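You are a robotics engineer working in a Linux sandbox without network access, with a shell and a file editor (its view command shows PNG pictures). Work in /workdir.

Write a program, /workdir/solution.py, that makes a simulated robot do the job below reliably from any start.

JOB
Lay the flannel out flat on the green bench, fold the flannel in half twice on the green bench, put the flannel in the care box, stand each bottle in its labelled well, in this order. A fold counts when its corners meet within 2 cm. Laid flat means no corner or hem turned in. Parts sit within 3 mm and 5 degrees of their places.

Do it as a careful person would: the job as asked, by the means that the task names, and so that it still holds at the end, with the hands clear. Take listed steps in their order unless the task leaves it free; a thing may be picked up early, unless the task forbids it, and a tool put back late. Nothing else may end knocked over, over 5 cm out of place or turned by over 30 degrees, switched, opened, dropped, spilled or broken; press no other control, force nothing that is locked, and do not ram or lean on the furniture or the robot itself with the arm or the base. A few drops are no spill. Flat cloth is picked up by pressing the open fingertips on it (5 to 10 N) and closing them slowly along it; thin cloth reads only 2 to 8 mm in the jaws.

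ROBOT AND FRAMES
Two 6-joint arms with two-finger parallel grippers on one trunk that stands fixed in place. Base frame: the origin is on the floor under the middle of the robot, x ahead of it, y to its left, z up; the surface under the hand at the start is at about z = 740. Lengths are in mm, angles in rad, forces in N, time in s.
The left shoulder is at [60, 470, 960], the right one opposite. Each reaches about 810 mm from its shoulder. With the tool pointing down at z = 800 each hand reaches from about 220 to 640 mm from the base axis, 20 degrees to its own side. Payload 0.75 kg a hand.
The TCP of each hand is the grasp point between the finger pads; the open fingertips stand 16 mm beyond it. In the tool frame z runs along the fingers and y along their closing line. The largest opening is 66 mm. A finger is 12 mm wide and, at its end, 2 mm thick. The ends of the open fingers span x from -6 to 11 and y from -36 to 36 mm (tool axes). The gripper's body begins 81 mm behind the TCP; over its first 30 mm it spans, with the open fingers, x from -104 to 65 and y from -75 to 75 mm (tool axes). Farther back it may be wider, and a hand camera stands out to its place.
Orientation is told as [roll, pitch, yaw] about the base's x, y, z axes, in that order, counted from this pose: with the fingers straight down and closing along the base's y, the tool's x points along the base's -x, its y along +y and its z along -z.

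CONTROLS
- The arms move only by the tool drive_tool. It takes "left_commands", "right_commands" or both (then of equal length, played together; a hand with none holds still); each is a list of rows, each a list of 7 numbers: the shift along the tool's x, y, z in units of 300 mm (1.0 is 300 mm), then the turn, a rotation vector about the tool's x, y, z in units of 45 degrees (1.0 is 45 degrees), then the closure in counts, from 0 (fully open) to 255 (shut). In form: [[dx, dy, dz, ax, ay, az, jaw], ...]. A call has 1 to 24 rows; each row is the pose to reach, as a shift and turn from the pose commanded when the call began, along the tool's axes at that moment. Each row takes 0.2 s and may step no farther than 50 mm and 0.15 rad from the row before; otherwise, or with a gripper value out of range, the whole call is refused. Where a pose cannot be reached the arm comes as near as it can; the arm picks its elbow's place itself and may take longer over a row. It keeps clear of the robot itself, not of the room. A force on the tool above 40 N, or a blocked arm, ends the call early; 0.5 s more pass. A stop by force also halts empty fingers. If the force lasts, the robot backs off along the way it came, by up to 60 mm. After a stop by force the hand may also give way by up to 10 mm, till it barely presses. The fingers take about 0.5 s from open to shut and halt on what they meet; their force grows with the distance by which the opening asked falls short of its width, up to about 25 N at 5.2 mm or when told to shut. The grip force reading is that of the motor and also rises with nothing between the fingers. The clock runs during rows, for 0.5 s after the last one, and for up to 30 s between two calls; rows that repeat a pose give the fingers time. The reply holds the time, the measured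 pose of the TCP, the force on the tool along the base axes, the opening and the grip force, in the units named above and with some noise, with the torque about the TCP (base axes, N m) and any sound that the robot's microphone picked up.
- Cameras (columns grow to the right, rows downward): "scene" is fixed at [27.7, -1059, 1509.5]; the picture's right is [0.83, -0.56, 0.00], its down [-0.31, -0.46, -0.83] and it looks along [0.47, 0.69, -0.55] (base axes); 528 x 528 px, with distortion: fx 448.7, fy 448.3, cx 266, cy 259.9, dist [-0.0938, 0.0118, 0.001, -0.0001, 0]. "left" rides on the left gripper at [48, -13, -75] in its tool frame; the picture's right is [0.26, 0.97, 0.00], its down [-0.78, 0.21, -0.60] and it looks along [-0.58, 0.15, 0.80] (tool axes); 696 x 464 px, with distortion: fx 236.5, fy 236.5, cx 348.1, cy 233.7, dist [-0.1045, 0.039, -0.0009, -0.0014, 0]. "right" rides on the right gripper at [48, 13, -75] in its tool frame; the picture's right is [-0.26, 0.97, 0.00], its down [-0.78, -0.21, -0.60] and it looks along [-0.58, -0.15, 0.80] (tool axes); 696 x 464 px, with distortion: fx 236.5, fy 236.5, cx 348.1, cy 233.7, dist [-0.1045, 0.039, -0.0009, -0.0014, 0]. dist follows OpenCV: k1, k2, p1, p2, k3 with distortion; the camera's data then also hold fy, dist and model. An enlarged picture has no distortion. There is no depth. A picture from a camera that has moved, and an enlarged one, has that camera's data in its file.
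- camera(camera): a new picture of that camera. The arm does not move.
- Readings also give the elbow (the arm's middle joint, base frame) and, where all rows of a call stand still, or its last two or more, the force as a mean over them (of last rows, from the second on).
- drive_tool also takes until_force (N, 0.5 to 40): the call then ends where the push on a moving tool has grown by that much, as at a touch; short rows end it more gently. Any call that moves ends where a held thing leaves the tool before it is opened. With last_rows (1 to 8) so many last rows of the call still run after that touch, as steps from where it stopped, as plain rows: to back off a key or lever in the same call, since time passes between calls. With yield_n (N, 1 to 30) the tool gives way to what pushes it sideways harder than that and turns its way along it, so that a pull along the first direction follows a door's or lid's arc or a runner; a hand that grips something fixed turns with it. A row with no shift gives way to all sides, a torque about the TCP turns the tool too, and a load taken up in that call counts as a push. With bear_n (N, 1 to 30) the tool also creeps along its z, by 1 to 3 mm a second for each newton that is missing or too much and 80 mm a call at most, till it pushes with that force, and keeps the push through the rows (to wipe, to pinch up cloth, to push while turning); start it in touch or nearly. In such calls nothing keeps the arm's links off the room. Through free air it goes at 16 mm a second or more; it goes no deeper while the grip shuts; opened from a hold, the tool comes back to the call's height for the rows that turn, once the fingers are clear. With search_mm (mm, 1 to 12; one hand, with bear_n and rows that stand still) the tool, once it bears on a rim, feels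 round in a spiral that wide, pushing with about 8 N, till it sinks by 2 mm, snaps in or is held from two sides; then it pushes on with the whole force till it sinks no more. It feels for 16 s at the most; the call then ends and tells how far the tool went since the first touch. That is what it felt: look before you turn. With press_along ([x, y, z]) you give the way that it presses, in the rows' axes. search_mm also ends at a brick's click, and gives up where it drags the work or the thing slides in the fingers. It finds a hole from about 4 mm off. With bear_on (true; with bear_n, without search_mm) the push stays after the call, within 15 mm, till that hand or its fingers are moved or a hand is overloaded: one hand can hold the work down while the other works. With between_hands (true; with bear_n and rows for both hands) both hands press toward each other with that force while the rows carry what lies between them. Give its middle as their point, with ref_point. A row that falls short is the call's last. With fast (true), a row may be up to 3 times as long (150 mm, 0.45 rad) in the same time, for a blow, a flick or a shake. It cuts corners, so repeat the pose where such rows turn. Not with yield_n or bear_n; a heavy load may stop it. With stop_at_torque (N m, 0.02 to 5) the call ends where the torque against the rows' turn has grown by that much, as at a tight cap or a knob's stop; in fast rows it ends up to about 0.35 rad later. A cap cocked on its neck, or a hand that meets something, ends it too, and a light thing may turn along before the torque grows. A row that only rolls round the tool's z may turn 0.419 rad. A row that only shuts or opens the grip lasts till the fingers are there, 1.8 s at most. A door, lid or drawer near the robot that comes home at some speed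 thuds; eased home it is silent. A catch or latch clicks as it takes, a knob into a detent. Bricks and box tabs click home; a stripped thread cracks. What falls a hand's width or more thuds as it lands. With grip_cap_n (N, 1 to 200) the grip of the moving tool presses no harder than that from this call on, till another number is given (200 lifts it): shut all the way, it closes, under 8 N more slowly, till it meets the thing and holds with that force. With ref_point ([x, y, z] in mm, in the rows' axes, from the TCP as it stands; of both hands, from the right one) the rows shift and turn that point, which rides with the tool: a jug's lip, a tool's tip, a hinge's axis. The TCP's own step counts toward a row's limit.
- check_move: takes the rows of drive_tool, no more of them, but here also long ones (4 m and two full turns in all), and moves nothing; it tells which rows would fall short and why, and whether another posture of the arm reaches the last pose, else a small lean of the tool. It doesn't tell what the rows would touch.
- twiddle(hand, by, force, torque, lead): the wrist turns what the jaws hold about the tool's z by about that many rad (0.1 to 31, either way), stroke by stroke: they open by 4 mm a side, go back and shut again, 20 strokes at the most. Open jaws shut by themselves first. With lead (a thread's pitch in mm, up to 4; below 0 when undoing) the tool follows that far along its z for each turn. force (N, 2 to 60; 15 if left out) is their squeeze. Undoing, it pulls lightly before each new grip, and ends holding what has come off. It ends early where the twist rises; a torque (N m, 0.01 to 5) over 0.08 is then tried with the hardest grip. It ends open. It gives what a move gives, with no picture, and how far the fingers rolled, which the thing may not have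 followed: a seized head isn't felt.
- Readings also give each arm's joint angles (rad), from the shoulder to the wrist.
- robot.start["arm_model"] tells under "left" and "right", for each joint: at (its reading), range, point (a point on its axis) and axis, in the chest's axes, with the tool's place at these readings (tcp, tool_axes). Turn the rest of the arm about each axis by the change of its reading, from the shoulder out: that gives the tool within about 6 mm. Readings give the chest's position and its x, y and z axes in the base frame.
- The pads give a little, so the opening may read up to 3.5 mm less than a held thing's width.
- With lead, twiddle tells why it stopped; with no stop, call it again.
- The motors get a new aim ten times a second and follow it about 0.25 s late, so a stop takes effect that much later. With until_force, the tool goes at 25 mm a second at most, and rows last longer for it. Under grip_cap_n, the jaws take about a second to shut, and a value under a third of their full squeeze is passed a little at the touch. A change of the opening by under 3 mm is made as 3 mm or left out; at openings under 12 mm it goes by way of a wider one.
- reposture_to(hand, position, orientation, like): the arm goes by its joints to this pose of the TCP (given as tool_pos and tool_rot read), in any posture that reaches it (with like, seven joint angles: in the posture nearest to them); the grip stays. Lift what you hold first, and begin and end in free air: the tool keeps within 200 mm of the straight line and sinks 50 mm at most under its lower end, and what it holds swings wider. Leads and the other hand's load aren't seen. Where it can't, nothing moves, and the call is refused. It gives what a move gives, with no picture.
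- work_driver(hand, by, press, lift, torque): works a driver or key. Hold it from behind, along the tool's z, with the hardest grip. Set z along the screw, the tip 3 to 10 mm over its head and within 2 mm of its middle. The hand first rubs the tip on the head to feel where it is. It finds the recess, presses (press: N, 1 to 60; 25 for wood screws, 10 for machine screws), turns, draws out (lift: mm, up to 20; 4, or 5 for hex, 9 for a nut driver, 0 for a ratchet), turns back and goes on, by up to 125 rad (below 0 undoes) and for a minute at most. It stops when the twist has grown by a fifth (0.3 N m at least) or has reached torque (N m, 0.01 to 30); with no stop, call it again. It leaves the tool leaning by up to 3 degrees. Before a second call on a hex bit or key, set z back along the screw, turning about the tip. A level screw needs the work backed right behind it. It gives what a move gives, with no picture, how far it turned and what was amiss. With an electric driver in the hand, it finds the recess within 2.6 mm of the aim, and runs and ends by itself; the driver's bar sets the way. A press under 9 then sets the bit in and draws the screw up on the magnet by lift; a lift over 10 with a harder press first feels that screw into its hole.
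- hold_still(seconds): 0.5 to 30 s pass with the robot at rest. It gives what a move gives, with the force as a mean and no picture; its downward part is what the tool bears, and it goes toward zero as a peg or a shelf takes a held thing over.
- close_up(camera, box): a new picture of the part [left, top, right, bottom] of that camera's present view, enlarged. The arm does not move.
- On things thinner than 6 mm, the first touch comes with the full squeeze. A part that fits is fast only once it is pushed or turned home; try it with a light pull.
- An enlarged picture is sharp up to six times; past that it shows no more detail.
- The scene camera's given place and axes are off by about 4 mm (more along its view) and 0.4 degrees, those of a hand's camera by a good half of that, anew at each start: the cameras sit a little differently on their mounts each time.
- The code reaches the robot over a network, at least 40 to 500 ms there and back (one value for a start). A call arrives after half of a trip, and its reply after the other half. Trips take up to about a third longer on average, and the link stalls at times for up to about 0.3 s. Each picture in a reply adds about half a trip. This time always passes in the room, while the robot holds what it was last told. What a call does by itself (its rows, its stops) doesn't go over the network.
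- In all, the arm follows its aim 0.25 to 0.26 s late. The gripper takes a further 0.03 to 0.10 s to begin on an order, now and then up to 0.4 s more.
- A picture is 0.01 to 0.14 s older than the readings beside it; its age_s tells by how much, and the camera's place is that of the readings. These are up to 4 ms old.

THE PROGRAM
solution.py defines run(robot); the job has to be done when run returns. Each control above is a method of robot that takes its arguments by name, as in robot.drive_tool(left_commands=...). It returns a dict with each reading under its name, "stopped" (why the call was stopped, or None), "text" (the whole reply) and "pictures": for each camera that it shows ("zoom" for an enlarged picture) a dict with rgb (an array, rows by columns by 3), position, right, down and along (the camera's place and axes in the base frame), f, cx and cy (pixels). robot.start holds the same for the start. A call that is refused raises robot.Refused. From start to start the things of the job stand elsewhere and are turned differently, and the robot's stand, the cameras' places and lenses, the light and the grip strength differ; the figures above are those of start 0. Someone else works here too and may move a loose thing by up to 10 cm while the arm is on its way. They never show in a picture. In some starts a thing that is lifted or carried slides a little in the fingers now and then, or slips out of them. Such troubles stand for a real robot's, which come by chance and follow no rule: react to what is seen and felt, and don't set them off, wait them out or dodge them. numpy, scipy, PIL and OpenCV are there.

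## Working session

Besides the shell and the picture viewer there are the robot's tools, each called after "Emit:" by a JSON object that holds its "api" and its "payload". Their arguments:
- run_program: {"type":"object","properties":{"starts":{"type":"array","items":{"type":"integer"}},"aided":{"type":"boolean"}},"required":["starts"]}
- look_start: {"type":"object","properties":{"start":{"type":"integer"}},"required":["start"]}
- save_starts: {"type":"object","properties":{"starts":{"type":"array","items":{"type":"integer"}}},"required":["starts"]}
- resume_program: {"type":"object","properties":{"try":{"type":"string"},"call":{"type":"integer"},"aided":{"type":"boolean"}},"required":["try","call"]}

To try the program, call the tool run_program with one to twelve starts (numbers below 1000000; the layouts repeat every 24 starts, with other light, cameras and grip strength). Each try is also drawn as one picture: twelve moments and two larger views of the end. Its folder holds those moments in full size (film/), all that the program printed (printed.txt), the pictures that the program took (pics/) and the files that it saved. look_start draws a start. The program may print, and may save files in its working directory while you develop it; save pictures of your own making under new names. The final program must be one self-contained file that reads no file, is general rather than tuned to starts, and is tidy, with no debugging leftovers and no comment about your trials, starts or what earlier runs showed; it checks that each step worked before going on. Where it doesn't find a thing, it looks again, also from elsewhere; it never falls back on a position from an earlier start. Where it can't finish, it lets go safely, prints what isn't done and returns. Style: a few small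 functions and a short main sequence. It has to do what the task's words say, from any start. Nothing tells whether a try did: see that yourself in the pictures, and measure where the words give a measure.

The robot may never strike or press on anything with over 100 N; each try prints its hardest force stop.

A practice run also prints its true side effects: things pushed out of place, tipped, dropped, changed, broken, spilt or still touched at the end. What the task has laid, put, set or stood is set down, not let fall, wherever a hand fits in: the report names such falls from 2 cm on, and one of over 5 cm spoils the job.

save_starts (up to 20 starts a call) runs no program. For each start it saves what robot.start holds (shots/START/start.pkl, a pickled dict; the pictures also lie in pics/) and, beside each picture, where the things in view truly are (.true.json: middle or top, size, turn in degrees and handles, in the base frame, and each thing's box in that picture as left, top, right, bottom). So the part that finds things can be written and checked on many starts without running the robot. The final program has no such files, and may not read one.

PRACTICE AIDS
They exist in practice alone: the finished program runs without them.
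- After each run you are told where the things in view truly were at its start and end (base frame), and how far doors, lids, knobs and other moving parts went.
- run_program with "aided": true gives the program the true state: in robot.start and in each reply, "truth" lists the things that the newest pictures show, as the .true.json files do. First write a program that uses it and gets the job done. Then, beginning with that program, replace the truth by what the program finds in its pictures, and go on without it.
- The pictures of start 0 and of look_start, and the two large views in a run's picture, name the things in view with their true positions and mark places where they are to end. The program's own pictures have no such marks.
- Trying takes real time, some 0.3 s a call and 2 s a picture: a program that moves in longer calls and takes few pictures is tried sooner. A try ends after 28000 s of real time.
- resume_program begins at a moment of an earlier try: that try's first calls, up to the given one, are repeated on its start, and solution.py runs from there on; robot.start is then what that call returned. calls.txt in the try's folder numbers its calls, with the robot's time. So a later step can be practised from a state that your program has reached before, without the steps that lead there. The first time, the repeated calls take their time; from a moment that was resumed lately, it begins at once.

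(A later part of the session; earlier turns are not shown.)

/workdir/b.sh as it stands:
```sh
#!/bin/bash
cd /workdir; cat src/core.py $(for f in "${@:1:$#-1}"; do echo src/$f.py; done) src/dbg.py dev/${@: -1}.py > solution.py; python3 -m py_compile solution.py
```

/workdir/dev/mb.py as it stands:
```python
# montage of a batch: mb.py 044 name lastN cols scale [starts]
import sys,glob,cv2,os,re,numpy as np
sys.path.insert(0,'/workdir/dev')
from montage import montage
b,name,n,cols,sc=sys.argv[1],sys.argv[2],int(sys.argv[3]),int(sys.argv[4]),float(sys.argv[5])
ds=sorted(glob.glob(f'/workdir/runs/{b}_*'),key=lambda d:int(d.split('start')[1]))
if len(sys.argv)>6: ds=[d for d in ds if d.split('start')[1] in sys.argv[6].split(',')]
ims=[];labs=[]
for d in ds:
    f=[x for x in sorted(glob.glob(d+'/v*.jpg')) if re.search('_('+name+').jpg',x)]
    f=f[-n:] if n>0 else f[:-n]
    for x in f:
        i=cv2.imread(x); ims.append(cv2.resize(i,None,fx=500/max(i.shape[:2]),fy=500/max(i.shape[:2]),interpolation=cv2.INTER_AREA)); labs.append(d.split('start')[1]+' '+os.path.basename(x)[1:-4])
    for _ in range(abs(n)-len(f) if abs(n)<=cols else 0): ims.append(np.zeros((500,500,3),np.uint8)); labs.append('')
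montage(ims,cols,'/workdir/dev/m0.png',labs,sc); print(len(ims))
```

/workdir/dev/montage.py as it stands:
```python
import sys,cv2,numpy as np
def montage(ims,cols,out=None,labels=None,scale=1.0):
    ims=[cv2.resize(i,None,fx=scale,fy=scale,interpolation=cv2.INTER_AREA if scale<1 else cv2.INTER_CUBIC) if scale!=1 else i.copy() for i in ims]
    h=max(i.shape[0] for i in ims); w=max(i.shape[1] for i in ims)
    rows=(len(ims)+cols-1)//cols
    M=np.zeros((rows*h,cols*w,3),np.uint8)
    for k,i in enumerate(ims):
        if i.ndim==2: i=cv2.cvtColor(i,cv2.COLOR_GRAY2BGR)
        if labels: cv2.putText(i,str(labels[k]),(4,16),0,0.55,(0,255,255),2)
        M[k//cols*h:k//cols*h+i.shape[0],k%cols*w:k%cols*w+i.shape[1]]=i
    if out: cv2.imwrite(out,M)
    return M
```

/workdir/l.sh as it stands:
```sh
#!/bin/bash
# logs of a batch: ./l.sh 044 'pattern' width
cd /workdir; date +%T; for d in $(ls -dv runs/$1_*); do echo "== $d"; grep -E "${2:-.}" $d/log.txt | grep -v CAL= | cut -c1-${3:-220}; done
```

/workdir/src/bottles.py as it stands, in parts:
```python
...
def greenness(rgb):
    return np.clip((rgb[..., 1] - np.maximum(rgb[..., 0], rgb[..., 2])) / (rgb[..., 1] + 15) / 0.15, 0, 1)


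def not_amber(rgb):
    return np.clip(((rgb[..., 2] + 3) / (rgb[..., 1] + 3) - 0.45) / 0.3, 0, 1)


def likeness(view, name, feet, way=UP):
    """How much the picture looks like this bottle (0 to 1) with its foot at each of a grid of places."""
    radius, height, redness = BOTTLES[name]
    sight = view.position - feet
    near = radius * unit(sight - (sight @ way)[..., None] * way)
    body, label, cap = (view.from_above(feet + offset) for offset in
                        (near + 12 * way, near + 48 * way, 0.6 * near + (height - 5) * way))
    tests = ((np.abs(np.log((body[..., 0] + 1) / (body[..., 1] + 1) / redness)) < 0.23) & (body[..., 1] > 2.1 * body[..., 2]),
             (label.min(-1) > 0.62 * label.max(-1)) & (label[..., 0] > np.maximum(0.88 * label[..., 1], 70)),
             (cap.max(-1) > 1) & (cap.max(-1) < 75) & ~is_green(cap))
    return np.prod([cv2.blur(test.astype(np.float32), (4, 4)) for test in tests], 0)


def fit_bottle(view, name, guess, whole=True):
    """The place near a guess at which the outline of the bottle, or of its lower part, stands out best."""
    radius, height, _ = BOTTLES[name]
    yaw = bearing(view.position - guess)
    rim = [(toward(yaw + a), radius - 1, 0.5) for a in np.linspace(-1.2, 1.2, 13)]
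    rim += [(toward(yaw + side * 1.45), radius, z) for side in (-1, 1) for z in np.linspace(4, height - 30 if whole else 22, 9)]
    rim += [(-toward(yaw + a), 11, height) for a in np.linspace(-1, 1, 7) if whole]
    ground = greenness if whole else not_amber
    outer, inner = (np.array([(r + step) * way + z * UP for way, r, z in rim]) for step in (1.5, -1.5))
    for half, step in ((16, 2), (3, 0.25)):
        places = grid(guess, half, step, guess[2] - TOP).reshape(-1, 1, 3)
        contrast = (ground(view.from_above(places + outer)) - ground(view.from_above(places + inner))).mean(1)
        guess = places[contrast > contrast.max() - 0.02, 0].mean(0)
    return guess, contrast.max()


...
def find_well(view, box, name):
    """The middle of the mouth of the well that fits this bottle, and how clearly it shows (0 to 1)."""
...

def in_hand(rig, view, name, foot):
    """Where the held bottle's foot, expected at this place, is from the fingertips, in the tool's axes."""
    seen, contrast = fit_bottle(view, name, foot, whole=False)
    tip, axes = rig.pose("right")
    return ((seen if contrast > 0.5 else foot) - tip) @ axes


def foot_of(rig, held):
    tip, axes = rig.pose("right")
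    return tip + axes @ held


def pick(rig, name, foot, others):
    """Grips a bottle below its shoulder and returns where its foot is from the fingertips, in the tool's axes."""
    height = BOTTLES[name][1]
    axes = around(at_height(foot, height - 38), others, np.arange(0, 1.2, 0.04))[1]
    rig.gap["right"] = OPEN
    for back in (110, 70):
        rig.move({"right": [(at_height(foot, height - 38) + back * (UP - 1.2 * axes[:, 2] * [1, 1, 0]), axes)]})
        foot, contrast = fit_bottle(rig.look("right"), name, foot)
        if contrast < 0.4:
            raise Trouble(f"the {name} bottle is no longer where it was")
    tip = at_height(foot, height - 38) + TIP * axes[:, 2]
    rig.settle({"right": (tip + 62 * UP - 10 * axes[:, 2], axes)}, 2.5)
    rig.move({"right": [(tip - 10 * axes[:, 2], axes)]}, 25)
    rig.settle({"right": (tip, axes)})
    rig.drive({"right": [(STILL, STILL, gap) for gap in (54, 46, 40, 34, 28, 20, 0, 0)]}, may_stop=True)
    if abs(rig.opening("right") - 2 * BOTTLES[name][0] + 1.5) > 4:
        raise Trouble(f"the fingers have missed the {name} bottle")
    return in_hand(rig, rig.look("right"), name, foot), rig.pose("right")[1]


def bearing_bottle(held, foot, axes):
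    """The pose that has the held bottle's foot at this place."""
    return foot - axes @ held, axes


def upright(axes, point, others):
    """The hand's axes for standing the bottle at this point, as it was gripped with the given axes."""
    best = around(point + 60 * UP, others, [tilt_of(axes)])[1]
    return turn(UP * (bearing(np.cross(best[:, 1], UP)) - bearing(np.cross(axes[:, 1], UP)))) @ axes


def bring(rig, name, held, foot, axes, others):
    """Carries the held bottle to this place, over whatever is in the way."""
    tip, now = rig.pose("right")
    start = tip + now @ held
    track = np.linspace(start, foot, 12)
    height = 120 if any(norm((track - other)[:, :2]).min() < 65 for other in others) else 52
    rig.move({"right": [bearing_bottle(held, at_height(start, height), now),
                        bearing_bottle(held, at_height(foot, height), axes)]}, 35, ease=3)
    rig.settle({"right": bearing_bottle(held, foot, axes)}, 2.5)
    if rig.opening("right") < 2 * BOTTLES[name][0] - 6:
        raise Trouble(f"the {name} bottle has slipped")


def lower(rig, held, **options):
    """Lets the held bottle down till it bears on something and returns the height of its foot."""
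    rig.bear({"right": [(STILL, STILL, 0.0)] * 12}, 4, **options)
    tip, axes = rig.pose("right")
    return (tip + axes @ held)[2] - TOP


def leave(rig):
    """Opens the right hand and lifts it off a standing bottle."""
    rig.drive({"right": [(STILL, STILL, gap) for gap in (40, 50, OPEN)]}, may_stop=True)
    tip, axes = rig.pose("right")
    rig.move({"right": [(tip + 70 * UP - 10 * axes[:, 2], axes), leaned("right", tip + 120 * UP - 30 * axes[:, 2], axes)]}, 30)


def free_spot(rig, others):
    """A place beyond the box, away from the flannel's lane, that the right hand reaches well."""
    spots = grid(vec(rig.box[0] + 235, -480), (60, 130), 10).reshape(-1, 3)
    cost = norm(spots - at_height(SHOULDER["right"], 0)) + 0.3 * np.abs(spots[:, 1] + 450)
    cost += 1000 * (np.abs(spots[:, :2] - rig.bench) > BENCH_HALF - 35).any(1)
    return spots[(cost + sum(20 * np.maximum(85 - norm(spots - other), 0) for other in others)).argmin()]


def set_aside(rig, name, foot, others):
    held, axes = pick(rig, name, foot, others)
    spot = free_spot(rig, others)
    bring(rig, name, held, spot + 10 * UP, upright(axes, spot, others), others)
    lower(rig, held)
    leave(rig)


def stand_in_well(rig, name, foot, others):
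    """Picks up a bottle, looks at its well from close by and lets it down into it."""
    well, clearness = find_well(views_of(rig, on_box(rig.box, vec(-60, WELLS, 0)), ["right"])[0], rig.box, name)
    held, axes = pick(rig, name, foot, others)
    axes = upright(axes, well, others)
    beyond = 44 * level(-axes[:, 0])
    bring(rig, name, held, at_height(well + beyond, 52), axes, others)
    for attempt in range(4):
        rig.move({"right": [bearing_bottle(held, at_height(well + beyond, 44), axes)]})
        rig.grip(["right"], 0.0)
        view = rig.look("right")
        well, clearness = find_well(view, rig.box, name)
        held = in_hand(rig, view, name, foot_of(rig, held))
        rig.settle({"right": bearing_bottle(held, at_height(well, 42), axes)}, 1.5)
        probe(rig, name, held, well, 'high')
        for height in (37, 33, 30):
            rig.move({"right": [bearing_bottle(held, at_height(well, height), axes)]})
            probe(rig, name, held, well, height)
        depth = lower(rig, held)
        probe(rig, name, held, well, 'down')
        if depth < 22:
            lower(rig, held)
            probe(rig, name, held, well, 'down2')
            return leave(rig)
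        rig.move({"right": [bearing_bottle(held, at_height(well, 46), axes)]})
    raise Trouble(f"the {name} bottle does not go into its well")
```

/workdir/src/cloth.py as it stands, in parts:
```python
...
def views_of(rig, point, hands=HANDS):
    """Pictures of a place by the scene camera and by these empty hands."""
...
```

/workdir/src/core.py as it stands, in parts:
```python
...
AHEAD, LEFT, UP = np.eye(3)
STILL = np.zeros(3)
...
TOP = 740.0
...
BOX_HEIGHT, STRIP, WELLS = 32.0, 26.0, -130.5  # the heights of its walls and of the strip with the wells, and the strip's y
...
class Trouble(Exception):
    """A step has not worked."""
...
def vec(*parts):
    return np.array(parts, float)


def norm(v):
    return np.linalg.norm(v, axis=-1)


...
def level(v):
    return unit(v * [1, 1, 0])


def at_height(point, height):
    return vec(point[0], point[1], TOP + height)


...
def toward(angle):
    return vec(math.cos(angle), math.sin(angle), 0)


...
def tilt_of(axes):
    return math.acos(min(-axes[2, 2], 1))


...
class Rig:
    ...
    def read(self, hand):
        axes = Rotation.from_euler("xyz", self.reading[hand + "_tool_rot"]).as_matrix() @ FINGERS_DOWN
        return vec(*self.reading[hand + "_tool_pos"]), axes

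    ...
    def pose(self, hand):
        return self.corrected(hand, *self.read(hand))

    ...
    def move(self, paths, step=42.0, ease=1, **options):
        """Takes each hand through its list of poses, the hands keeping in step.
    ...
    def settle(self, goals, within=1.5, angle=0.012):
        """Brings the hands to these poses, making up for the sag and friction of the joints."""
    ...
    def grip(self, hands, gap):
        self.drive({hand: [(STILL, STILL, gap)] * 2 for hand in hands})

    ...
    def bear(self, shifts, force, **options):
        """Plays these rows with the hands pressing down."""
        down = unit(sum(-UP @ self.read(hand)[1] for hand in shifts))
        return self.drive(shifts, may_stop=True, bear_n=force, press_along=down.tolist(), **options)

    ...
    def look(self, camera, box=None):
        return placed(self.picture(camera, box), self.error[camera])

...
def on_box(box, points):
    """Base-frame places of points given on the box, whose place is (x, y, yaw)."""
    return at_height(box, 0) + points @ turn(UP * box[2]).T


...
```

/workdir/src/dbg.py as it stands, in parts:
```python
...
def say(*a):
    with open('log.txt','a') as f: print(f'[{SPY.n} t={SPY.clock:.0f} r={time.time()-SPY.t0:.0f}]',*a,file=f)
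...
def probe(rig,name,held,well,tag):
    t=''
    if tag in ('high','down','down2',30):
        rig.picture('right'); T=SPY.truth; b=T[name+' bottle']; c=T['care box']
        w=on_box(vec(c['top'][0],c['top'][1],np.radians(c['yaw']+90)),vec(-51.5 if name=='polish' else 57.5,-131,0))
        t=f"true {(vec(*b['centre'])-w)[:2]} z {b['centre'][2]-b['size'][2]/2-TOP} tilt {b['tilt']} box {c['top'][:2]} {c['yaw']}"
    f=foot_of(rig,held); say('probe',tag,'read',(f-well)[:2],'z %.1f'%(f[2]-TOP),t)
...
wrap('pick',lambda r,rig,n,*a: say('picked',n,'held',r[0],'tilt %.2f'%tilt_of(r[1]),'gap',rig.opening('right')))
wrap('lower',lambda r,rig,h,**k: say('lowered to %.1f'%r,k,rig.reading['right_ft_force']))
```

```bash
cd /workdir; ./l.sh 060 'probe|False|TROUBLE|DONE|picked|well' 150 | sed 's/ t=[0-9]* r=[0-9]*//'; python3 dev/mb.py 060 'held' 8 8 0.6
```

```text
17:39:42
== runs/060_start3
[67] well oil [  57.7 -131.3   26. ] clear 0.59
[80] fit oil err [-1.   1.5] moved [-0.3  0.1] contrast 0.64 False
[80] picked oil held [ 0.3  1.  29.3] tilt 0.04 gap 26.3
[85] well oil [  59.5 -131.2   26. ] clear 0.54
[85] fit oil err [-0.1  1.7] moved [-0.4  0.4] contrast 0.49 False
[88] probe high read [-0.5  0.2] z 41.3 true [2.5 0. ] z 42.0 tilt 0 box [368.0, -444.0] -90.0
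[89] probe 37 read [ 1.5 -0.3] z 41.4 
[90] probe 33 read [ 3.5 -0.2] z 38.1 
[92] probe 30 read [-0.1  1.1] z 29.1 true [2.5 0. ] z 30.0 tilt 0 box [368.0, -444.0] -90.0
[94] probe down read [0.1 0.7] z 23.2 true [2.5 0. ] z 24.0 tilt 0 box [368.0, -444.0] -90.0
[98] well oil [  59.8 -131.2   26. ] clear 0.49
[98] fit oil err [0.7 1.3] moved [-0.4  0.4] contrast 0.55 False
[101] probe high read [-0.4  0. ] z 42.0 true [ 2.5 -1. ] z 42.0 tilt 0 box [368.0, -444.0] -90.0
[102] probe 37 read [ 0.9 -0.3] z 41.4 
[103] probe 33 read [2. 0.] z 37.9 
[105] probe 30 read [-1.2  0.3] z 29.7 true [ 1.5 -1. ] z 29.0 tilt 0 box [368.0, -444.0] -90.0
[107] probe down read [-0.5  0.2] z 23.5 true [ 2.5 -1. ] z 24.0 tilt 0 box [368.0, -444.0] -90.0
[111] well oil [  59.8 -131.3   26. ] clear 0.49
[111] fit oil err [0.1 1.6] moved [-0.1 -0.2] contrast 0.55 False
[114] probe high read [ 0.4 -0.4] z 42.6 true [ 3.5 -1. ] z 43.0 tilt 0 box [368.0, -444.0] -90.0
[115] probe 37 read [ 1.5 -0.3] z 41.0 
[116] probe 33 read [ 1.  -0.4] z 36.8 
[118] probe 30 read [-1.2  0.3] z 30.0 true [ 2.5 -1. ] z 30.0 tilt 0 box [368.0, -444.0] -90.0
[120] probe down read [ 0.6 -0.2] z 24.3 true [ 3.5 -1. ] z 25.0 tilt 0 box [368.0, -444.0] -90.0
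[124] well oil [  60.2 -131.2   26. ] clear 0.49
[124] fit oil err [0.6 1.6] moved [0.3 0.3] contrast 0.56 False
[127] probe high read [0.9 0.1] z 42.8 true [ 4.5 -1. ] z 43.0 tilt 0 box [368.0, -444.0] -90.0
[128] probe 37 read [-0.1  0.6] z 40.0 
[129] probe 33 read [-0.8  0.2] z 37.7 
[131] probe 30 read [ 0.5 -0.1] z 29.3 true [ 3.5 -1. ] z 30.0 tilt 0 box [368.0, -444.0] -90.0
[133] probe down read [ 2.9 -0.8] z 25.2 true [ 5.5 -2. ] z 26.0 tilt 1 box [368.0, -444.0] -90.0
[134] TROUBLE the oil bottle does not go into its well
[151] well oil [ -53.7 -127.2   26. ] clear 0.27
[153] TROUBLE the oil bottle is no longer where it was
[170] well oil [ -53.  -126.5   26. ] clear 0.26
[172] TROUBLE the oil bottle is no longer where it was
[189] well oil [ -52.5 -126.3   26. ] clear 0.27
[191] TROUBLE the oil bottle is no longer where it was
[208] well oil [ -54.  -127.4   26. ] clear 0.26
[210] TROUBLE the oil bottle is no longer where it was
[227] well oil [ -53.  -126.3   26. ] clear 0.27
[229] TROUBLE the oil bottle is no longer where it was
== runs/060_start10
[67] well oil [  57.8 -130.8   26. ] clear 0.52
[77] fit oil err [-2.  -4.2] moved [-0.8 -0.6] contrast 0.66 False
[77] picked oil held [ 9.6 -0.4 31.6] tilt 0.23 gap 26.7
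[83] well oil [  55.2 -126.8   26. ] clear 0.16
[83] fit oil err [-1.5 -3.9] moved [-0.1 -0.2] contrast 0.74 False
[89] probe high read [-1.7  0.5] z 43.5 true [-0.5  5. ] z 43.0 tilt 0 box [468.0, -344.0] -90.0
[90] probe 37 read [2.4 0.7] z 40.7 
[91] probe 33 read [2.1 1.5] z 33.3 
[93] probe 30 read [1.4 0.4] z 30.8 true [1.5 5. ] z 31.0 tilt 0 box [468.0, -344.0] -90.0
[95] probe down read [4.4 0.2] z 25.8 true [4.5 5. ] z 26.0 tilt 0 box [468.0, -344.0] -90.0
[99] well oil [  58.4 -131.6   26. ] clear 0.27
[99] fit oil err [-2.4 -3. ] moved [-0.3  0.5] contrast 0.70 False
[102] probe high read [ 0.4 -0.9] z 42.2 true [ 4.5 -2. ] z 42.0 tilt 0 box [468.0, -344.0] -90.0
[103] probe 37 read [-1.  -1.1] z 40.9 
[104] probe 33 read [ 3.2 -0.7] z 41.4 
[106] probe 30 read [0.9 1. ] z 30.7 true [4.5 0. ] z 30.0 tilt 0 box [468.0, -344.0] -90.0
[108] probe down read [1.1 1.3] z 25.0 true [3.5 1. ] z 25.0 tilt 0 box [469.0, -344.0] -90.0
[112] well oil [  31.6 -139.4   26. ] clear 0.14
[112] fit oil err [-1.8 -3.4] moved [ 0.2 -0.3] contrast 0.77 False
[115] probe high read [-0.5  0.4] z 42.0 true [-24.5  -8. ] z 42.0 tilt 0 box [469.0, -344.0] -90.0
[116] probe 37 read [ 0.8 -0.9] z 42.7 
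[117] probe 33 read [ 1.8 -1.3] z 36.3 
[119] probe 30 read [-1.1  0. ] z 29.6 true [-24.5  -8. ] z 30.0 tilt 0 box [469.0, -344.0] -90.0
[121] probe down read [0.2 0.6] z 26.2 true [-23.5  -8. ] z 26.0 tilt 0 box [469.0, -344.0] -90.0
[125] well oil [  58.3 -131.2   26. ] clear 0.68
[125] fit oil err [-1.3 -3.7] moved [-0.4  0.2] contrast 0.57 False
[129] probe high read [0.4 0.4] z 41.2 true [3.5 0. ] z 41.0 tilt 0 box [469.0, -344.0] -90.0
[130] probe 37 read [0.6 0.5] z 40.1 
[131] probe 33 read [2.7 2.2] z 39.7 
[133] probe 30 read [1.8 0. ] z 32.2 true [4.5 0. ] z 32.0 tilt 0 box [469.0, -344.0] -90.0
[135] probe down read [ 1.9 -0.1] z 25.0 true [4.5 0. ] z 25.0 tilt 0 box [469.0, -344.0] -90.0
[136] TROUBLE the oil bottle does not go into its well
[153] well oil [ -54.1 -131.9   26. ] clear 0.25
[155] TROUBLE the oil bottle is no longer where it was
[172] well oil [ -54.5 -131.3   26. ] clear 0.25
[174] TROUBLE the oil bottle is no longer where it was
[191] well oil [ -54.4 -131.8   26. ] clear 0.26
[193] TROUBLE the oil bottle is no longer where it was
[210] well oil [ -54.5 -132.7   26. ] clear 0.26
[212] TROUBLE the oil bottle is no longer where it was
[229] well oil [ -54.7 -131.9   26. ] clear 0.26
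[231] TROUBLE the oil bottle is no longer where it was
== runs/060_start15
[67] well polish [ -53.3 -130.8   26. ] clear 0.65
[76] fit polish err [-4.  -1.6] moved [ 0.9 -0.1] contrast 0.46 False
[76] picked polish held [-1.3  1.2 44.8] tilt 0.00 gap 34.6
[81] well polish [ -53.2 -131.    26. ] clear 0.74
[81] fit polish err [-2.9 -2.5] moved [ 1.  -0.8] contrast 0.37 False
[84] probe high read [-0.9  0.1] z 40.9 true [0.5 1. ] z 42.0 tilt 0 box [368.0, -244.0] -90.0
[85] probe 37 read [0.9 1.3] z 39.1 
[86] probe 33 read [ 2.6 -0.1] z 36.2 
[88] probe 30 read [-0.2 -0.8] z 29.6 true [1.5 0. ] z 30.0 tilt 0 box [368.0, -244.0] -90.0
[90] probe down read [-0.3  0.1] z 22.7 true [1.5 1. ] z 23.0 tilt 0 box [368.0, -244.0] -90.0
[94] well polish [ -53.2 -130.8   26. ] clear 0.74
[94] fit polish err [-2.9 -2.2] moved [ 1.5 -0.4] contrast 0.37 False
[97] probe high read [-0.6  0.2] z 41.9 true [0.5 1. ] z 43.0 tilt 0 box [368.0, -244.0] -90.0
[98] probe 37 read [1.6 1.4] z 42.0 
[99] probe 33 read [0.6 1.1] z 33.4 
[101] probe 30 read [ 0.6 -1.1] z 29.0 true [2.5 0. ] z 30.0 tilt 0 box [368.0, -244.0] -90.0
[103] probe down read [-0.9 -0.7] z 22.3 true [0.5 0. ] z 22.0 tilt 0 box [368.0, -244.0] -90.0
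[107] well polish [ -54.  -131.3   26. ] clear 0.75
[107] fit polish err [-3.  -2.2] moved [ 1.5 -0.4] contrast 0.37 False
[110] probe high read [-0.1 -0.6] z 41.1 true [1.5 1. ] z 42.0 tilt 0 box [367.0, -245.0] -90.0
[111] probe 37 read [1.2 0.3] z 40.0 
[112] probe 33 read [0.4 0.7] z 34.7 
[114] probe 30 read [-0.1  0.4] z 30.3 true [1.5 1. ] z 31.0 tilt 0 box [367.0, -245.0] -90.0
[116] probe down read [0.7 0.5] z 24.0 true [2.5 1. ] z 25.0 tilt 0 box [367.0, -245.0] -90.0
[120] well polish [ -54.2 -131.3   26. ] clear 0.74
[120] fit polish err [-3.  -2.6] moved [ 1.2 -0.7] contrast 0.38 False
[123] probe high read [-0.2  1.4] z 41.8 true [0.5 1. ] z 43.0 tilt 0 box [368.0, -245.0] -90.0
[124] probe 37 read [-0.2  0.3] z 41.5 
[125] probe 33 read [2.2 1. ] z 33.9 
[127] probe 30 read [ 0.4 -1.8] z 30.0 true [0.5 0. ] z 31.0 tilt 0 box [368.0, -245.0] -90.0
[129] probe down read [-0.3 -1.1] z 22.6 true [0.5 0. ] z 23.0 tilt 0 box [368.0, -245.0] -90.0
[130] TROUBLE the polish bottle does not go into its well
[156] well polish [ -52.8 -131.1   26. ] clear 0.29
[158] TROUBLE the polish bottle is no longer where it was
[181] well polish [ -52.9 -131.    26. ] clear 0.32
[183] TROUBLE the polish bottle is no longer where it was
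[209] well polish [ -53.1 -131.    26. ] clear 0.31
[211] TROUBLE the polish bottle is no longer where it was
[234] well polish [ -53.2 -131.2   26. ] clear 0.30
[236] TROUBLE the polish bottle is no longer where it was
[262] well polish [ -53.2 -131.1   26. ] clear 0.30
[264] TROUBLE the polish bottle is no longer where it was
== runs/060_start23
[67] well polish [ -52.2 -131.7   26. ] clear 0.56
[76] fit polish err [-0.8 -1.7] moved [1.2 0.7] contrast 0.34 False
[76] picked polish held [-1.2 -0.8 46. ] tilt 0.01 gap 34.6
[81] well polish [ -51.4 -131.4   26. ] clear 0.65
[81] fit polish err [-7.2  6.1] moved [-6.7  7.6] contrast 0.29 False
[84] probe high read [-0.1 -0.6] z 41.4 true [1.5 0. ] z 41.0 tilt 0 box [368.0, -344.0] -90.0
[85] probe 37 read [ 1.7 -0.1] z 41.2 
[86] probe 33 read [0.  0.1] z 33.2 
[88] probe 30 read [1.6 0.6] z 30.6 true [3.5 2. ] z 30.0 tilt 0 box [368.0, -344.0] -90.0
[90] probe down read [1.1 0.1] z 24.8 true [2.5 1. ] z 25.0 tilt 0 box [368.0, -344.0] -90.0
[94] well polish [ -51.5 -131.5   26. ] clear 0.64
[94] fit polish err [-6.1  3.8] moved [-5.2  5.1] contrast 0.28 False
[97] probe high read [-0.3  0.3] z 41.8 true [1.5 1. ] z 42.0 tilt 0 box [368.0, -344.0] -90.0
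[98] probe 37 read [ 2.5 -0.7] z 40.2 
[99] probe 33 read [ 0.  -0.4] z 33.0 
[101] probe 30 read [-1.2 -0.2] z 29.5 true [0.5 1. ] z 29.0 tilt 0 box [368.0, -344.0] -90.0
[103] probe down read [-1.1 -0.5] z 22.8 true [0.5 0. ] z 23.0 tilt 0 box [368.0, -344.0] -90.0
[107] well polish [ -52.  -131.5   26. ] clear 0.64
[107] fit polish err [-7.1  5. ] moved [-6.8  7. ] contrast 0.28 False
[111] probe high read [-0.9  0.1] z 41.9 true [0.5 1. ] z 42.0 tilt 0 box [368.0, -344.0] -90.0
[112] probe 37 read [ 2.4 -0.4] z 41.1 
[113] probe 33 read [-0.6 -0.6] z 33.5 
[115] probe 30 read [ 0.9 -0.7] z 30.7 true [1.5 0. ] z 30.0 tilt 0 box [368.0, -344.0] -90.0
[117] probe down read [ 0.4 -0.6] z 24.0 true [1.5 1. ] z 24.0 tilt 0 box [368.0, -344.0] -90.0
[121] well polish [ -52.  -131.5   26. ] clear 0.63
[121] fit polish err [-7.2  4.2] moved [-5.6  5.8] contrast 0.28 False
[124] probe high read [-0.8 -0. ] z 41.8 true [0.5 1. ] z 42.0 tilt 0 box [368.0, -344.0] -90.0
[125] probe 37 read [2.4 0.1] z 41.4 
[126] probe 33 read [-0.1  0.2] z 33.8 
[128] probe 30 read [-3.   0.4] z 28.5 true [-1.5  1. ] z 28.0 tilt 1 box [368.0, -344.0] -90.0
[130] probe down read [-0.4 -0.2] z 17.5 true [0.5 1. ] z 18.0 tilt 0 box [368.0, -344.0] -90.0
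[132] probe down2 read [-0.6 -0.2] z 5.0 true [0.5 1. ] z 5.0 tilt 1 box [368.0, -344.0] -90.0
[134] DONE polish {'name': 'polish bottle', 'centre': [317.0, -474.0, 795.0], 'size': [36.0, 36.0, 102.0], 'yaw': 85.0, 'tilt': 0, 'foot_t
[153] fit oil err [-1.5 -1. ] moved [-0.3  0.8] contrast 0.67 False
[153] picked oil held [12.8  0.7 28.9] tilt 0.31 gap 26.2
[171] well oil [  57.7 -131.5   26. ] clear 0.57
[184] fit oil err [-2.3 -0.7] moved [-0.2 -0.6] contrast 0.56 False
[184] picked oil held [ 2.3  0.5 34.2] tilt 0.01 gap 26.2
[189] well oil [  59.2 -131.9   26. ] clear 0.44
[189] fit oil err [-1.9  0.1] moved [-0.8  0.3] contrast 0.44 False
[192] probe high read [-0.1  0.4] z 42.6 true [3.5 0. ] z 43.0 tilt 0 box [368.0, -344.0] -90.0
[193] probe 37 read [ 1.9 -1. ] z 42.5 
[194] probe 33 read [1.9 1. ] z 35.3 
[196] probe 30 read [-0.2 -0. ] z 29.9 true [ 3.5 -1. ] z 30.0 tilt 0 box [368.0, -344.0] -90.0
[198] probe down read [-0.4  0.2] z 23.7 true [ 3.5 -1. ] z 24.0 tilt 0 box [368.0, -344.0] -90.0
[202] well oil [  59.3 -132.    26. ] clear 0.44
[202] fit oil err [-1.3 -0.2] moved [-0.1  0.1] contrast 0.46 False
[205] probe high read [-0.7 -0.6] z 42.4 true [ 3.5 -1. ] z 42.0 tilt 0 box [368.0, -344.0] -90.0
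[206] probe 37 read [ 0.9 -0.6] z 41.2 
[207] probe 33 read [2.2 0.2] z 37.1 
[209] probe 30 read [0.8 0.3] z 30.0 true [3.5 0. ] z 30.0 tilt 0 box [368.0, -344.0] -90.0
[211] probe down read [0.1 0.6] z 23.9 true [3.5 0. ] z 24.0 tilt 0 box [368.0, -344.0] -90.0
[215] well oil [  59.4 -131.6   26. ] clear 0.44
[215] fit oil err [-1.7 -0.1] moved [-0.6  0.2] contrast 0.45 False
[218] probe high read [0.7 0.3] z 42.7 true [4.5 0. ] z 43.0 tilt 0 box [368.0, -344.0] -90.0
[219] probe 37 read [0.5 0.5] z 42.5 
[220] probe 33 read [1.3 0.3] z 36.3 
[222] probe 30 read [1.1 0.2] z 30.4 true [4.5 0. ] z 31.0 tilt 0 box [368.0, -344.0] -90.0
[224] probe down read [-0.3 -0. ] z 23.4 true [2.5 0. ] z 24.0 tilt 0 box [369.0, -344.0] -90.0
[228] well oil [  59.5 -132.2   26. ] clear 0.43
[228] fit oil err [-1.9 -0. ] moved [-0.5 -0. ] contrast 0.46 False
[231] probe high read [0.6 0.1] z 41.1 true [ 2.5 -1. ] z 41.0 tilt 0 box [369.0, -344.0] -90.0
[232] probe 37 read [0.5 0.2] z 40.9 
[233] probe 33 read [ 2.6 -1. ] z 37.4 
[235] probe 30 read [0.4 0.3] z 29.9 true [2.5 0. ] z 29.0 tilt 0 box [369.0, -344.0] -90.0
[237] probe down read [-0.5  0.3] z 23.3 true [2.5 0. ] z 24.0 tilt 0 box [369.0, -344.0] -90.0
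[238] TROUBLE the oil bottle does not go into its well
[261] well oil [ -37.8 -134.8   26. ] clear 0.20
[263] TROUBLE the oil bottle is no longer where it was
[286] well oil [ -37.7 -134.6   26. ] clear 0.19
[288] TROUBLE the oil bottle is no longer where it was
[311] well oil [ -37.5 -134.4   26. ] clear 0.20
[313] TROUBLE the oil bottle is no longer where it was
32
```

```bash
cd /workdir; python3 dev/mb.py 060 'held|well' 6 6 0.8
```

```text
24
```

View /workdir/dev/m0.png

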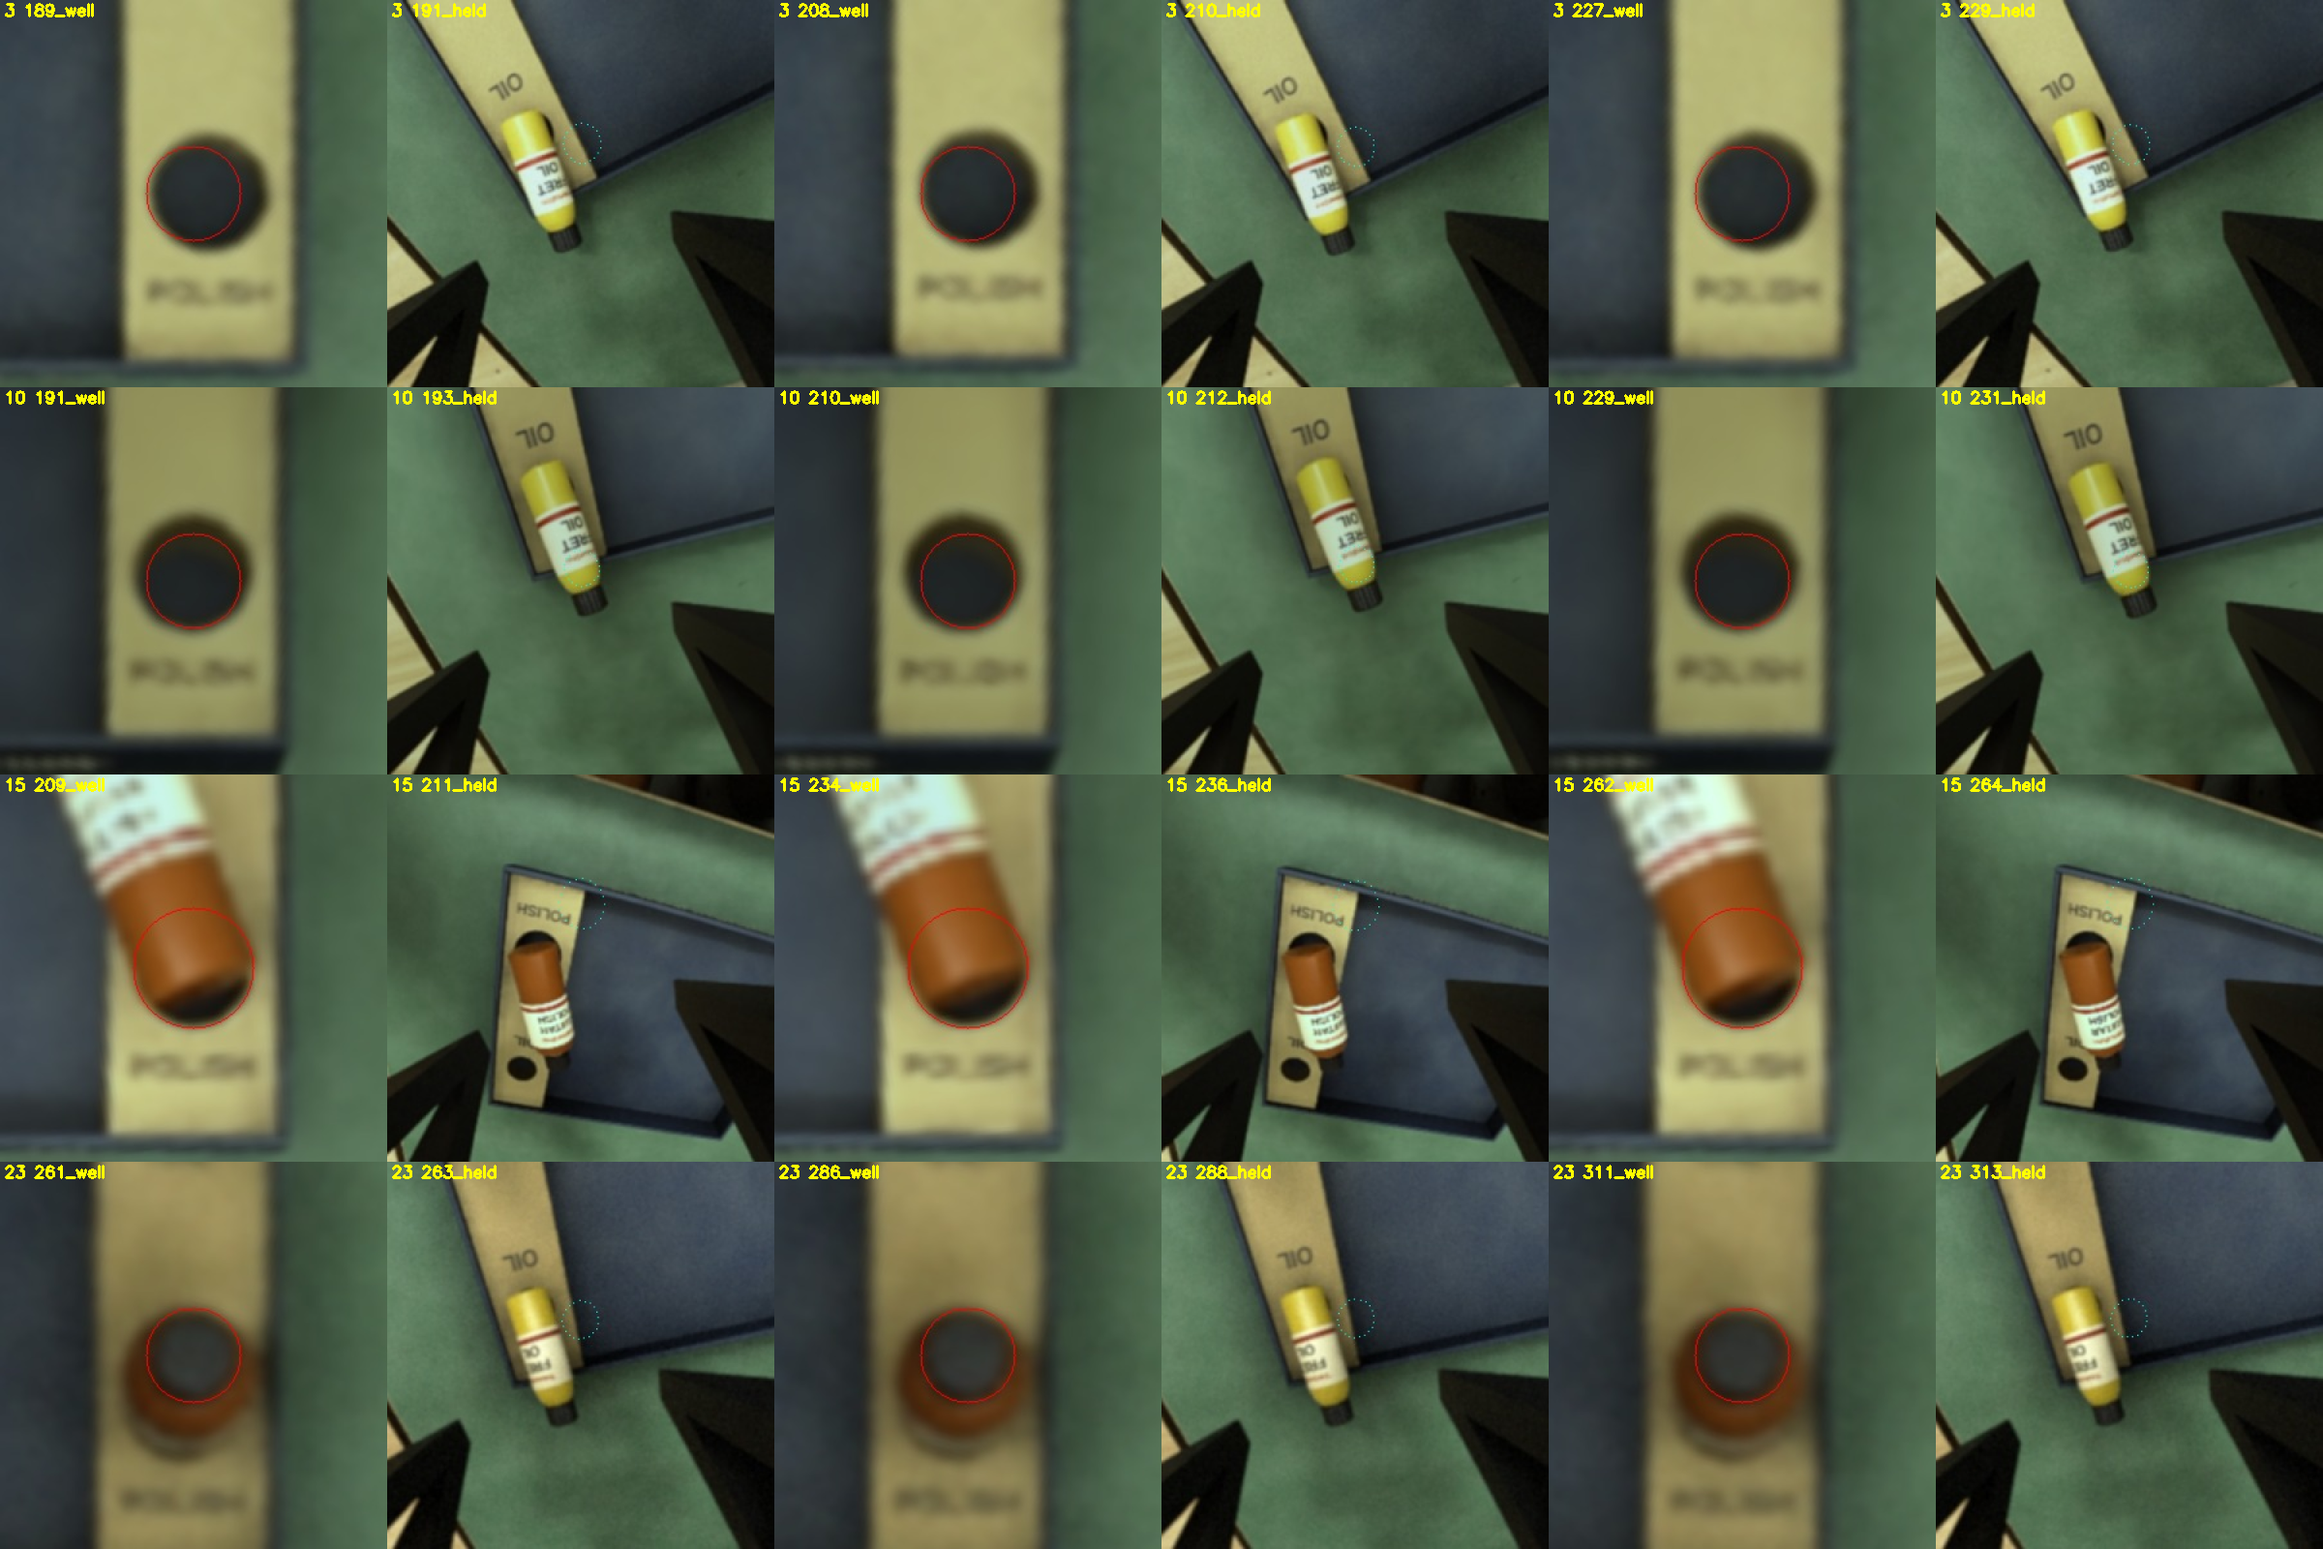

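```bash
cd /workdir; python3 - <<'E'
s=open('src/bottles.py').read()
a=s.index('def not_amber'); b=s.index('def likeness')
s=s[:a]+s[b:]
s=s.replace('''    ground = greenness if whole else not_amber
''','').replace('ground(view','greenness(view').replace(", guess[2] - TOP)",")")
a=s.index('def in_hand'); b=s.index('def foot_of')
s=s[:a]+s[b:]
s=s.replace('''    return in_hand(rig, rig.look("right"), name, foot), rig.pose("right")[1]''','''    seen, contrast = fit_bottle(rig.look("right"), name, foot, whole=False)
    tip, axes = rig.pose("right")
    return ((seen if contrast > 0.5 and norm(seen - foot) < 5 else foot) - tip) @ axes, axes''')
s=s.replace('''    tip, now = rig.pose("right")
    start = tip + now @ held
''','''    start, now = foot_of(rig, held), rig.pose("right")[1]
''')
a=s.index('def lower'); b=s.index('def leave')
s=s[:a]+'''def lower(rig, held, force, wiggle=0.0):
    """Lets the held bottle down, in circles of this radius, till it bears on something; returns the height of its foot."""
    circles = [wiggle * min(k / 4, (23 - k) / 4, 1) * toward(k * math.pi / 4) for k in range(24 if wiggle else 12)]
    rig.bear({"right": [(shift * bool(wiggle), STILL, 0.0) for shift in circles]}, force)
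    return foot_of(rig, held)[2] - TOP


'''+s[b:]
s=s.replace("    lower(rig, held)\n    leave(rig)","    lower(rig, held, 4)\n    leave(rig)")
s=s[:s.index('def stand_in_well')]+'''def stand_in_well(rig, name, foot, others):
    """Picks up a bottle, looks at its well from close by and lets it down into it."""
    well, clearness = find_well(views_of(rig, on_box(rig.box, vec(-60, WELLS, 0)), ["right"])[0], rig.box, name)
    held, axes = pick(rig, name, foot, others)
    axes = upright(axes, well, others)
    beside = 54 * level(axes[:, 1]) - 110 * math.sin(tilt_of(axes)) * level(axes[:, 2])
    bring(rig, name, held, at_height(well + beside, 48), axes, others)
    for attempt in range(3):
        well, clearness = find_well(rig.look("right"), rig.box, name)
        rig.move({"right": [bearing_bottle(held, at_height(well, 46), axes)]})
        rig.settle({"right": bearing_bottle(held, at_height(well, 31), axes)}, 1.0)
        probe(rig, name, held, well, 'high')
        for force, wiggle in ((8, 0), (8, 2), (10, 4), (10, 6)):
            depth = lower(rig, held, force, wiggle)
            probe(rig, name, held, well, 'down')
            if depth < 7:
                return leave(rig)
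        rig.move({"right": [bearing_bottle(held, at_height(foot_of(rig, held), 48), axes),
                            bearing_bottle(held, at_height(well + beside, 48), axes)]}, 25)
        rig.grip(["right"], 0.0)
    spot = free_spot(rig, others)
    bring(rig, name, held, spot + 10 * UP, upright(axes, spot, others), others)
    lower(rig, held, 4)
    raise Trouble(f"the {name} bottle does not go into its well")
'''
open('src/bottles.py','w').write(s)
d=open('src/dbg.py').read()
d=d.replace("-51.5 if name=='polish' else 57.5","-51 if name=='polish' else 58.5").replace("lambda r,rig,h,**k: say('lowered to %.1f'%r,k,","lambda r,rig,h,*k: say('lowered to %.1f'%r,k,")
open('src/dbg.py','w').write(d)
E
./b.sh cloth bottles b1
```

```text
(no output)
```

Emit:
{"api": "run_program", "payload": {"starts": [3,10,15,23], "aided": true}}

```text
start 3: the program ran to its end; ended at 171 s after 152 calls; force stops 0; side effects: none; picture: runs/061_start3/film.png
truly, at the start (base frame, mm): flannel middle [356.0, 153.0, 766.0], its own corners [[402.0, 135.0, 741.0], [339.0, 62.0, 741.0], [317.0, 112.0, 747.0], [369.0, 300.0, 752.0]], 24% lying open; green bench top [498.0, -180.0, 740.0], turned -90.0 degrees; care box top [368.0, -444.0, 744.0], turned -90.0 degrees; polish bottle middle [718.0, -466.0, 791.0], turned -119.0 degrees; oil bottle middle [625.0, -499.0, 785.0], turned -33.0 degrees; care box middle [368.0, -470.0, 756.0], turned -90.0 degrees
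truly, at the end (base frame, mm): flannel middle [356.0, 153.0, 766.0], its own corners [[402.0, 135.0, 741.0], [339.0, 62.0, 741.0], [317.0, 112.0, 747.0], [369.0, 300.0, 752.0]], 24% lying open; green bench top [498.0, -180.0, 740.0], turned -90.0 degrees; care box top [369.0, -445.0, 744.0], turned -90.0 degrees; polish bottle middle [319.0, -576.0, 795.0], turned -142.0 degrees; oil bottle middle [429.0, -575.0, 789.0], turned -45.0 degrees; blue lead middle [299.0, 550.0, 743.0]; blue plug middle [416.0, 490.0, 747.0], turned -90.0 degrees; blue plug middle [416.0, 610.0, 747.0], turned -90.0 degrees; care box middle [369.0, -471.0, 756.0], turned -90.0 degrees; white plug middle [410.0, 659.0, 746.0], turned -90.0 degrees

start 10: the program ran to its end; ended at 195 s after 162 calls; force stops 0; side effects: none; picture: runs/061_start10/film.png
truly, at the start (base frame, mm): flannel middle [456.0, 218.0, 766.0], its own corners [[498.0, 197.0, 741.0], [421.0, 123.0, 741.0], [430.0, 179.0, 741.0], [494.0, 366.0, 756.0]], 24% lying open; green bench top [598.0, -80.0, 740.0], turned -90.0 degrees; care box top [468.0, -344.0, 744.0], turned -90.0 degrees; polish bottle middle [757.0, -342.0, 791.0], turned -23.0 degrees; oil bottle middle [651.0, -315.0, 785.0], turned 169.0 degrees; saddle middle [508.0, -880.0, 747.0], turned -95.0 degrees; height wheel middle [463.0, -945.0, 744.0], turned -90.0 degrees; saddle middle [558.0, -880.0, 747.0], turned -91.0 degrees
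truly, at the end (base frame, mm): flannel middle [456.0, 218.0, 766.0], its own corners [[498.0, 197.0, 741.0], [421.0, 123.0, 741.0], [430.0, 179.0, 741.0], [494.0, 366.0, 756.0]], 24% lying open; green bench top [598.0, -80.0, 740.0], turned -90.0 degrees; care box top [471.0, -344.0, 744.0], turned -89.0 degrees; polish bottle middle [421.0, -476.0, 795.0], turned -85.0 degrees; oil bottle middle [532.0, -475.0, 789.0], turned 153.0 degrees; blue lead middle [399.0, 650.0, 743.0]; care box middle [472.0, -370.0, 756.0], turned -89.0 degrees; blue plug middle [516.0, 590.0, 747.0], turned -90.0 degrees

start 15: the program ran to its end; ended at 221 s after 144 calls; force stops 0; side effects: none; picture: runs/061_start15/film.png
truly, at the start (base frame, mm): flannel middle [359.0, 308.0, 767.0], its own corners [[405.0, 288.0, 741.0], [361.0, 200.0, 741.0], [317.0, 288.0, 741.0], [342.0, 450.0, 767.0]], 20% lying open; green bench top [498.0, 20.0, 740.0], turned -90.0 degrees; care box top [368.0, -244.0, 744.0], turned -90.0 degrees; polish bottle middle [571.0, -374.0, 791.0], turned 156.0 degrees; oil bottle middle [582.0, -58.0, 785.0], turned 55.0 degrees; saddle middle [408.0, -780.0, 747.0], turned -95.0 degrees; saddle middle [458.0, -780.0, 747.0], turned -91.0 degrees; height wheel middle [363.0, -845.0, 744.0], turned -90.0 degrees; saddle middle [508.0, -780.0, 747.0], turned -87.0 degrees; tailpiece middle [473.0, -835.0, 747.0], turned -92.0 degrees; saddle middle [558.0, -780.0, 747.0], turned -83.0 degrees; bridge bar middle [473.0, -895.0, 745.0], turned -88.0 degrees; wooden thumb rest middle [578.0, -865.0, 748.0], turned -90.0 degrees
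truly, at the end (base frame, mm): flannel middle [359.0, 308.0, 767.0], its own corners [[405.0, 288.0, 741.0], [361.0, 200.0, 741.0], [317.0, 288.0, 741.0], [342.0, 450.0, 767.0]], 20% lying open; green bench top [498.0, 20.0, 740.0], turned -90.0 degrees; care box top [373.0, -254.0, 744.0], turned -91.0 degrees; polish bottle middle [319.0, -384.0, 795.0], turned 163.0 degrees; oil bottle middle [429.0, -385.0, 789.0], turned 42.0 degrees; care box middle [373.0, -280.0, 756.0], turned -91.0 degrees; blue plug middle [416.0, 690.0, 747.0], turned -90.0 degrees; blue lead middle [299.0, 750.0, 743.0]

start 23: the program ran to its end; ended at 280 s after 173 calls; force stops 0; side effects: none; picture: runs/061_start23/film.png
truly, at the start (base frame, mm): flannel middle [481.0, 212.0, 763.0], its own corners [[515.0, 192.0, 741.0], [446.0, 121.0, 745.0], [416.0, 186.0, 741.0], [515.0, 359.0, 742.0]], 26% lying open; green bench top [498.0, -80.0, 740.0], turned -90.0 degrees; care box top [368.0, -344.0, 744.0], turned -90.0 degrees; polish bottle middle [528.0, -308.0, 791.0], turned 105.0 degrees; oil bottle middle [637.0, -235.0, 785.0], turned 59.0 degrees; saddle middle [408.0, -880.0, 747.0], turned -95.0 degrees; saddle middle [458.0, -880.0, 747.0], turned -91.0 degrees; height wheel middle [363.0, -945.0, 744.0], turned -90.0 degrees; saddle middle [508.0, -880.0, 747.0], turned -87.0 degrees; tailpiece middle [473.0, -935.0, 747.0], turned -92.0 degrees; saddle middle [558.0, -880.0, 747.0], turned -83.0 degrees
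truly, at the end (base frame, mm): flannel middle [481.0, 212.0, 763.0], its own corners [[515.0, 192.0, 741.0], [446.0, 121.0, 745.0], [416.0, 186.0, 741.0], [515.0, 359.0, 742.0]], 26% lying open; green bench top [498.0, -80.0, 740.0], turned -90.0 degrees; care box top [371.0, -343.0, 744.0], turned -89.0 degrees; polish bottle middle [321.0, -474.0, 795.0], turned 85.0 degrees; oil bottle middle [431.0, -474.0, 789.0], turned 34.0 degrees; blue plug middle [416.0, 590.0, 747.0], turned -90.0 degrees; blue lead middle [299.0, 650.0, 743.0]; blue plug middle [416.0, 710.0, 747.0], turned -90.0 degrees; white plug middle [409.0, 759.0, 746.0], turned -90.0 degrees
```

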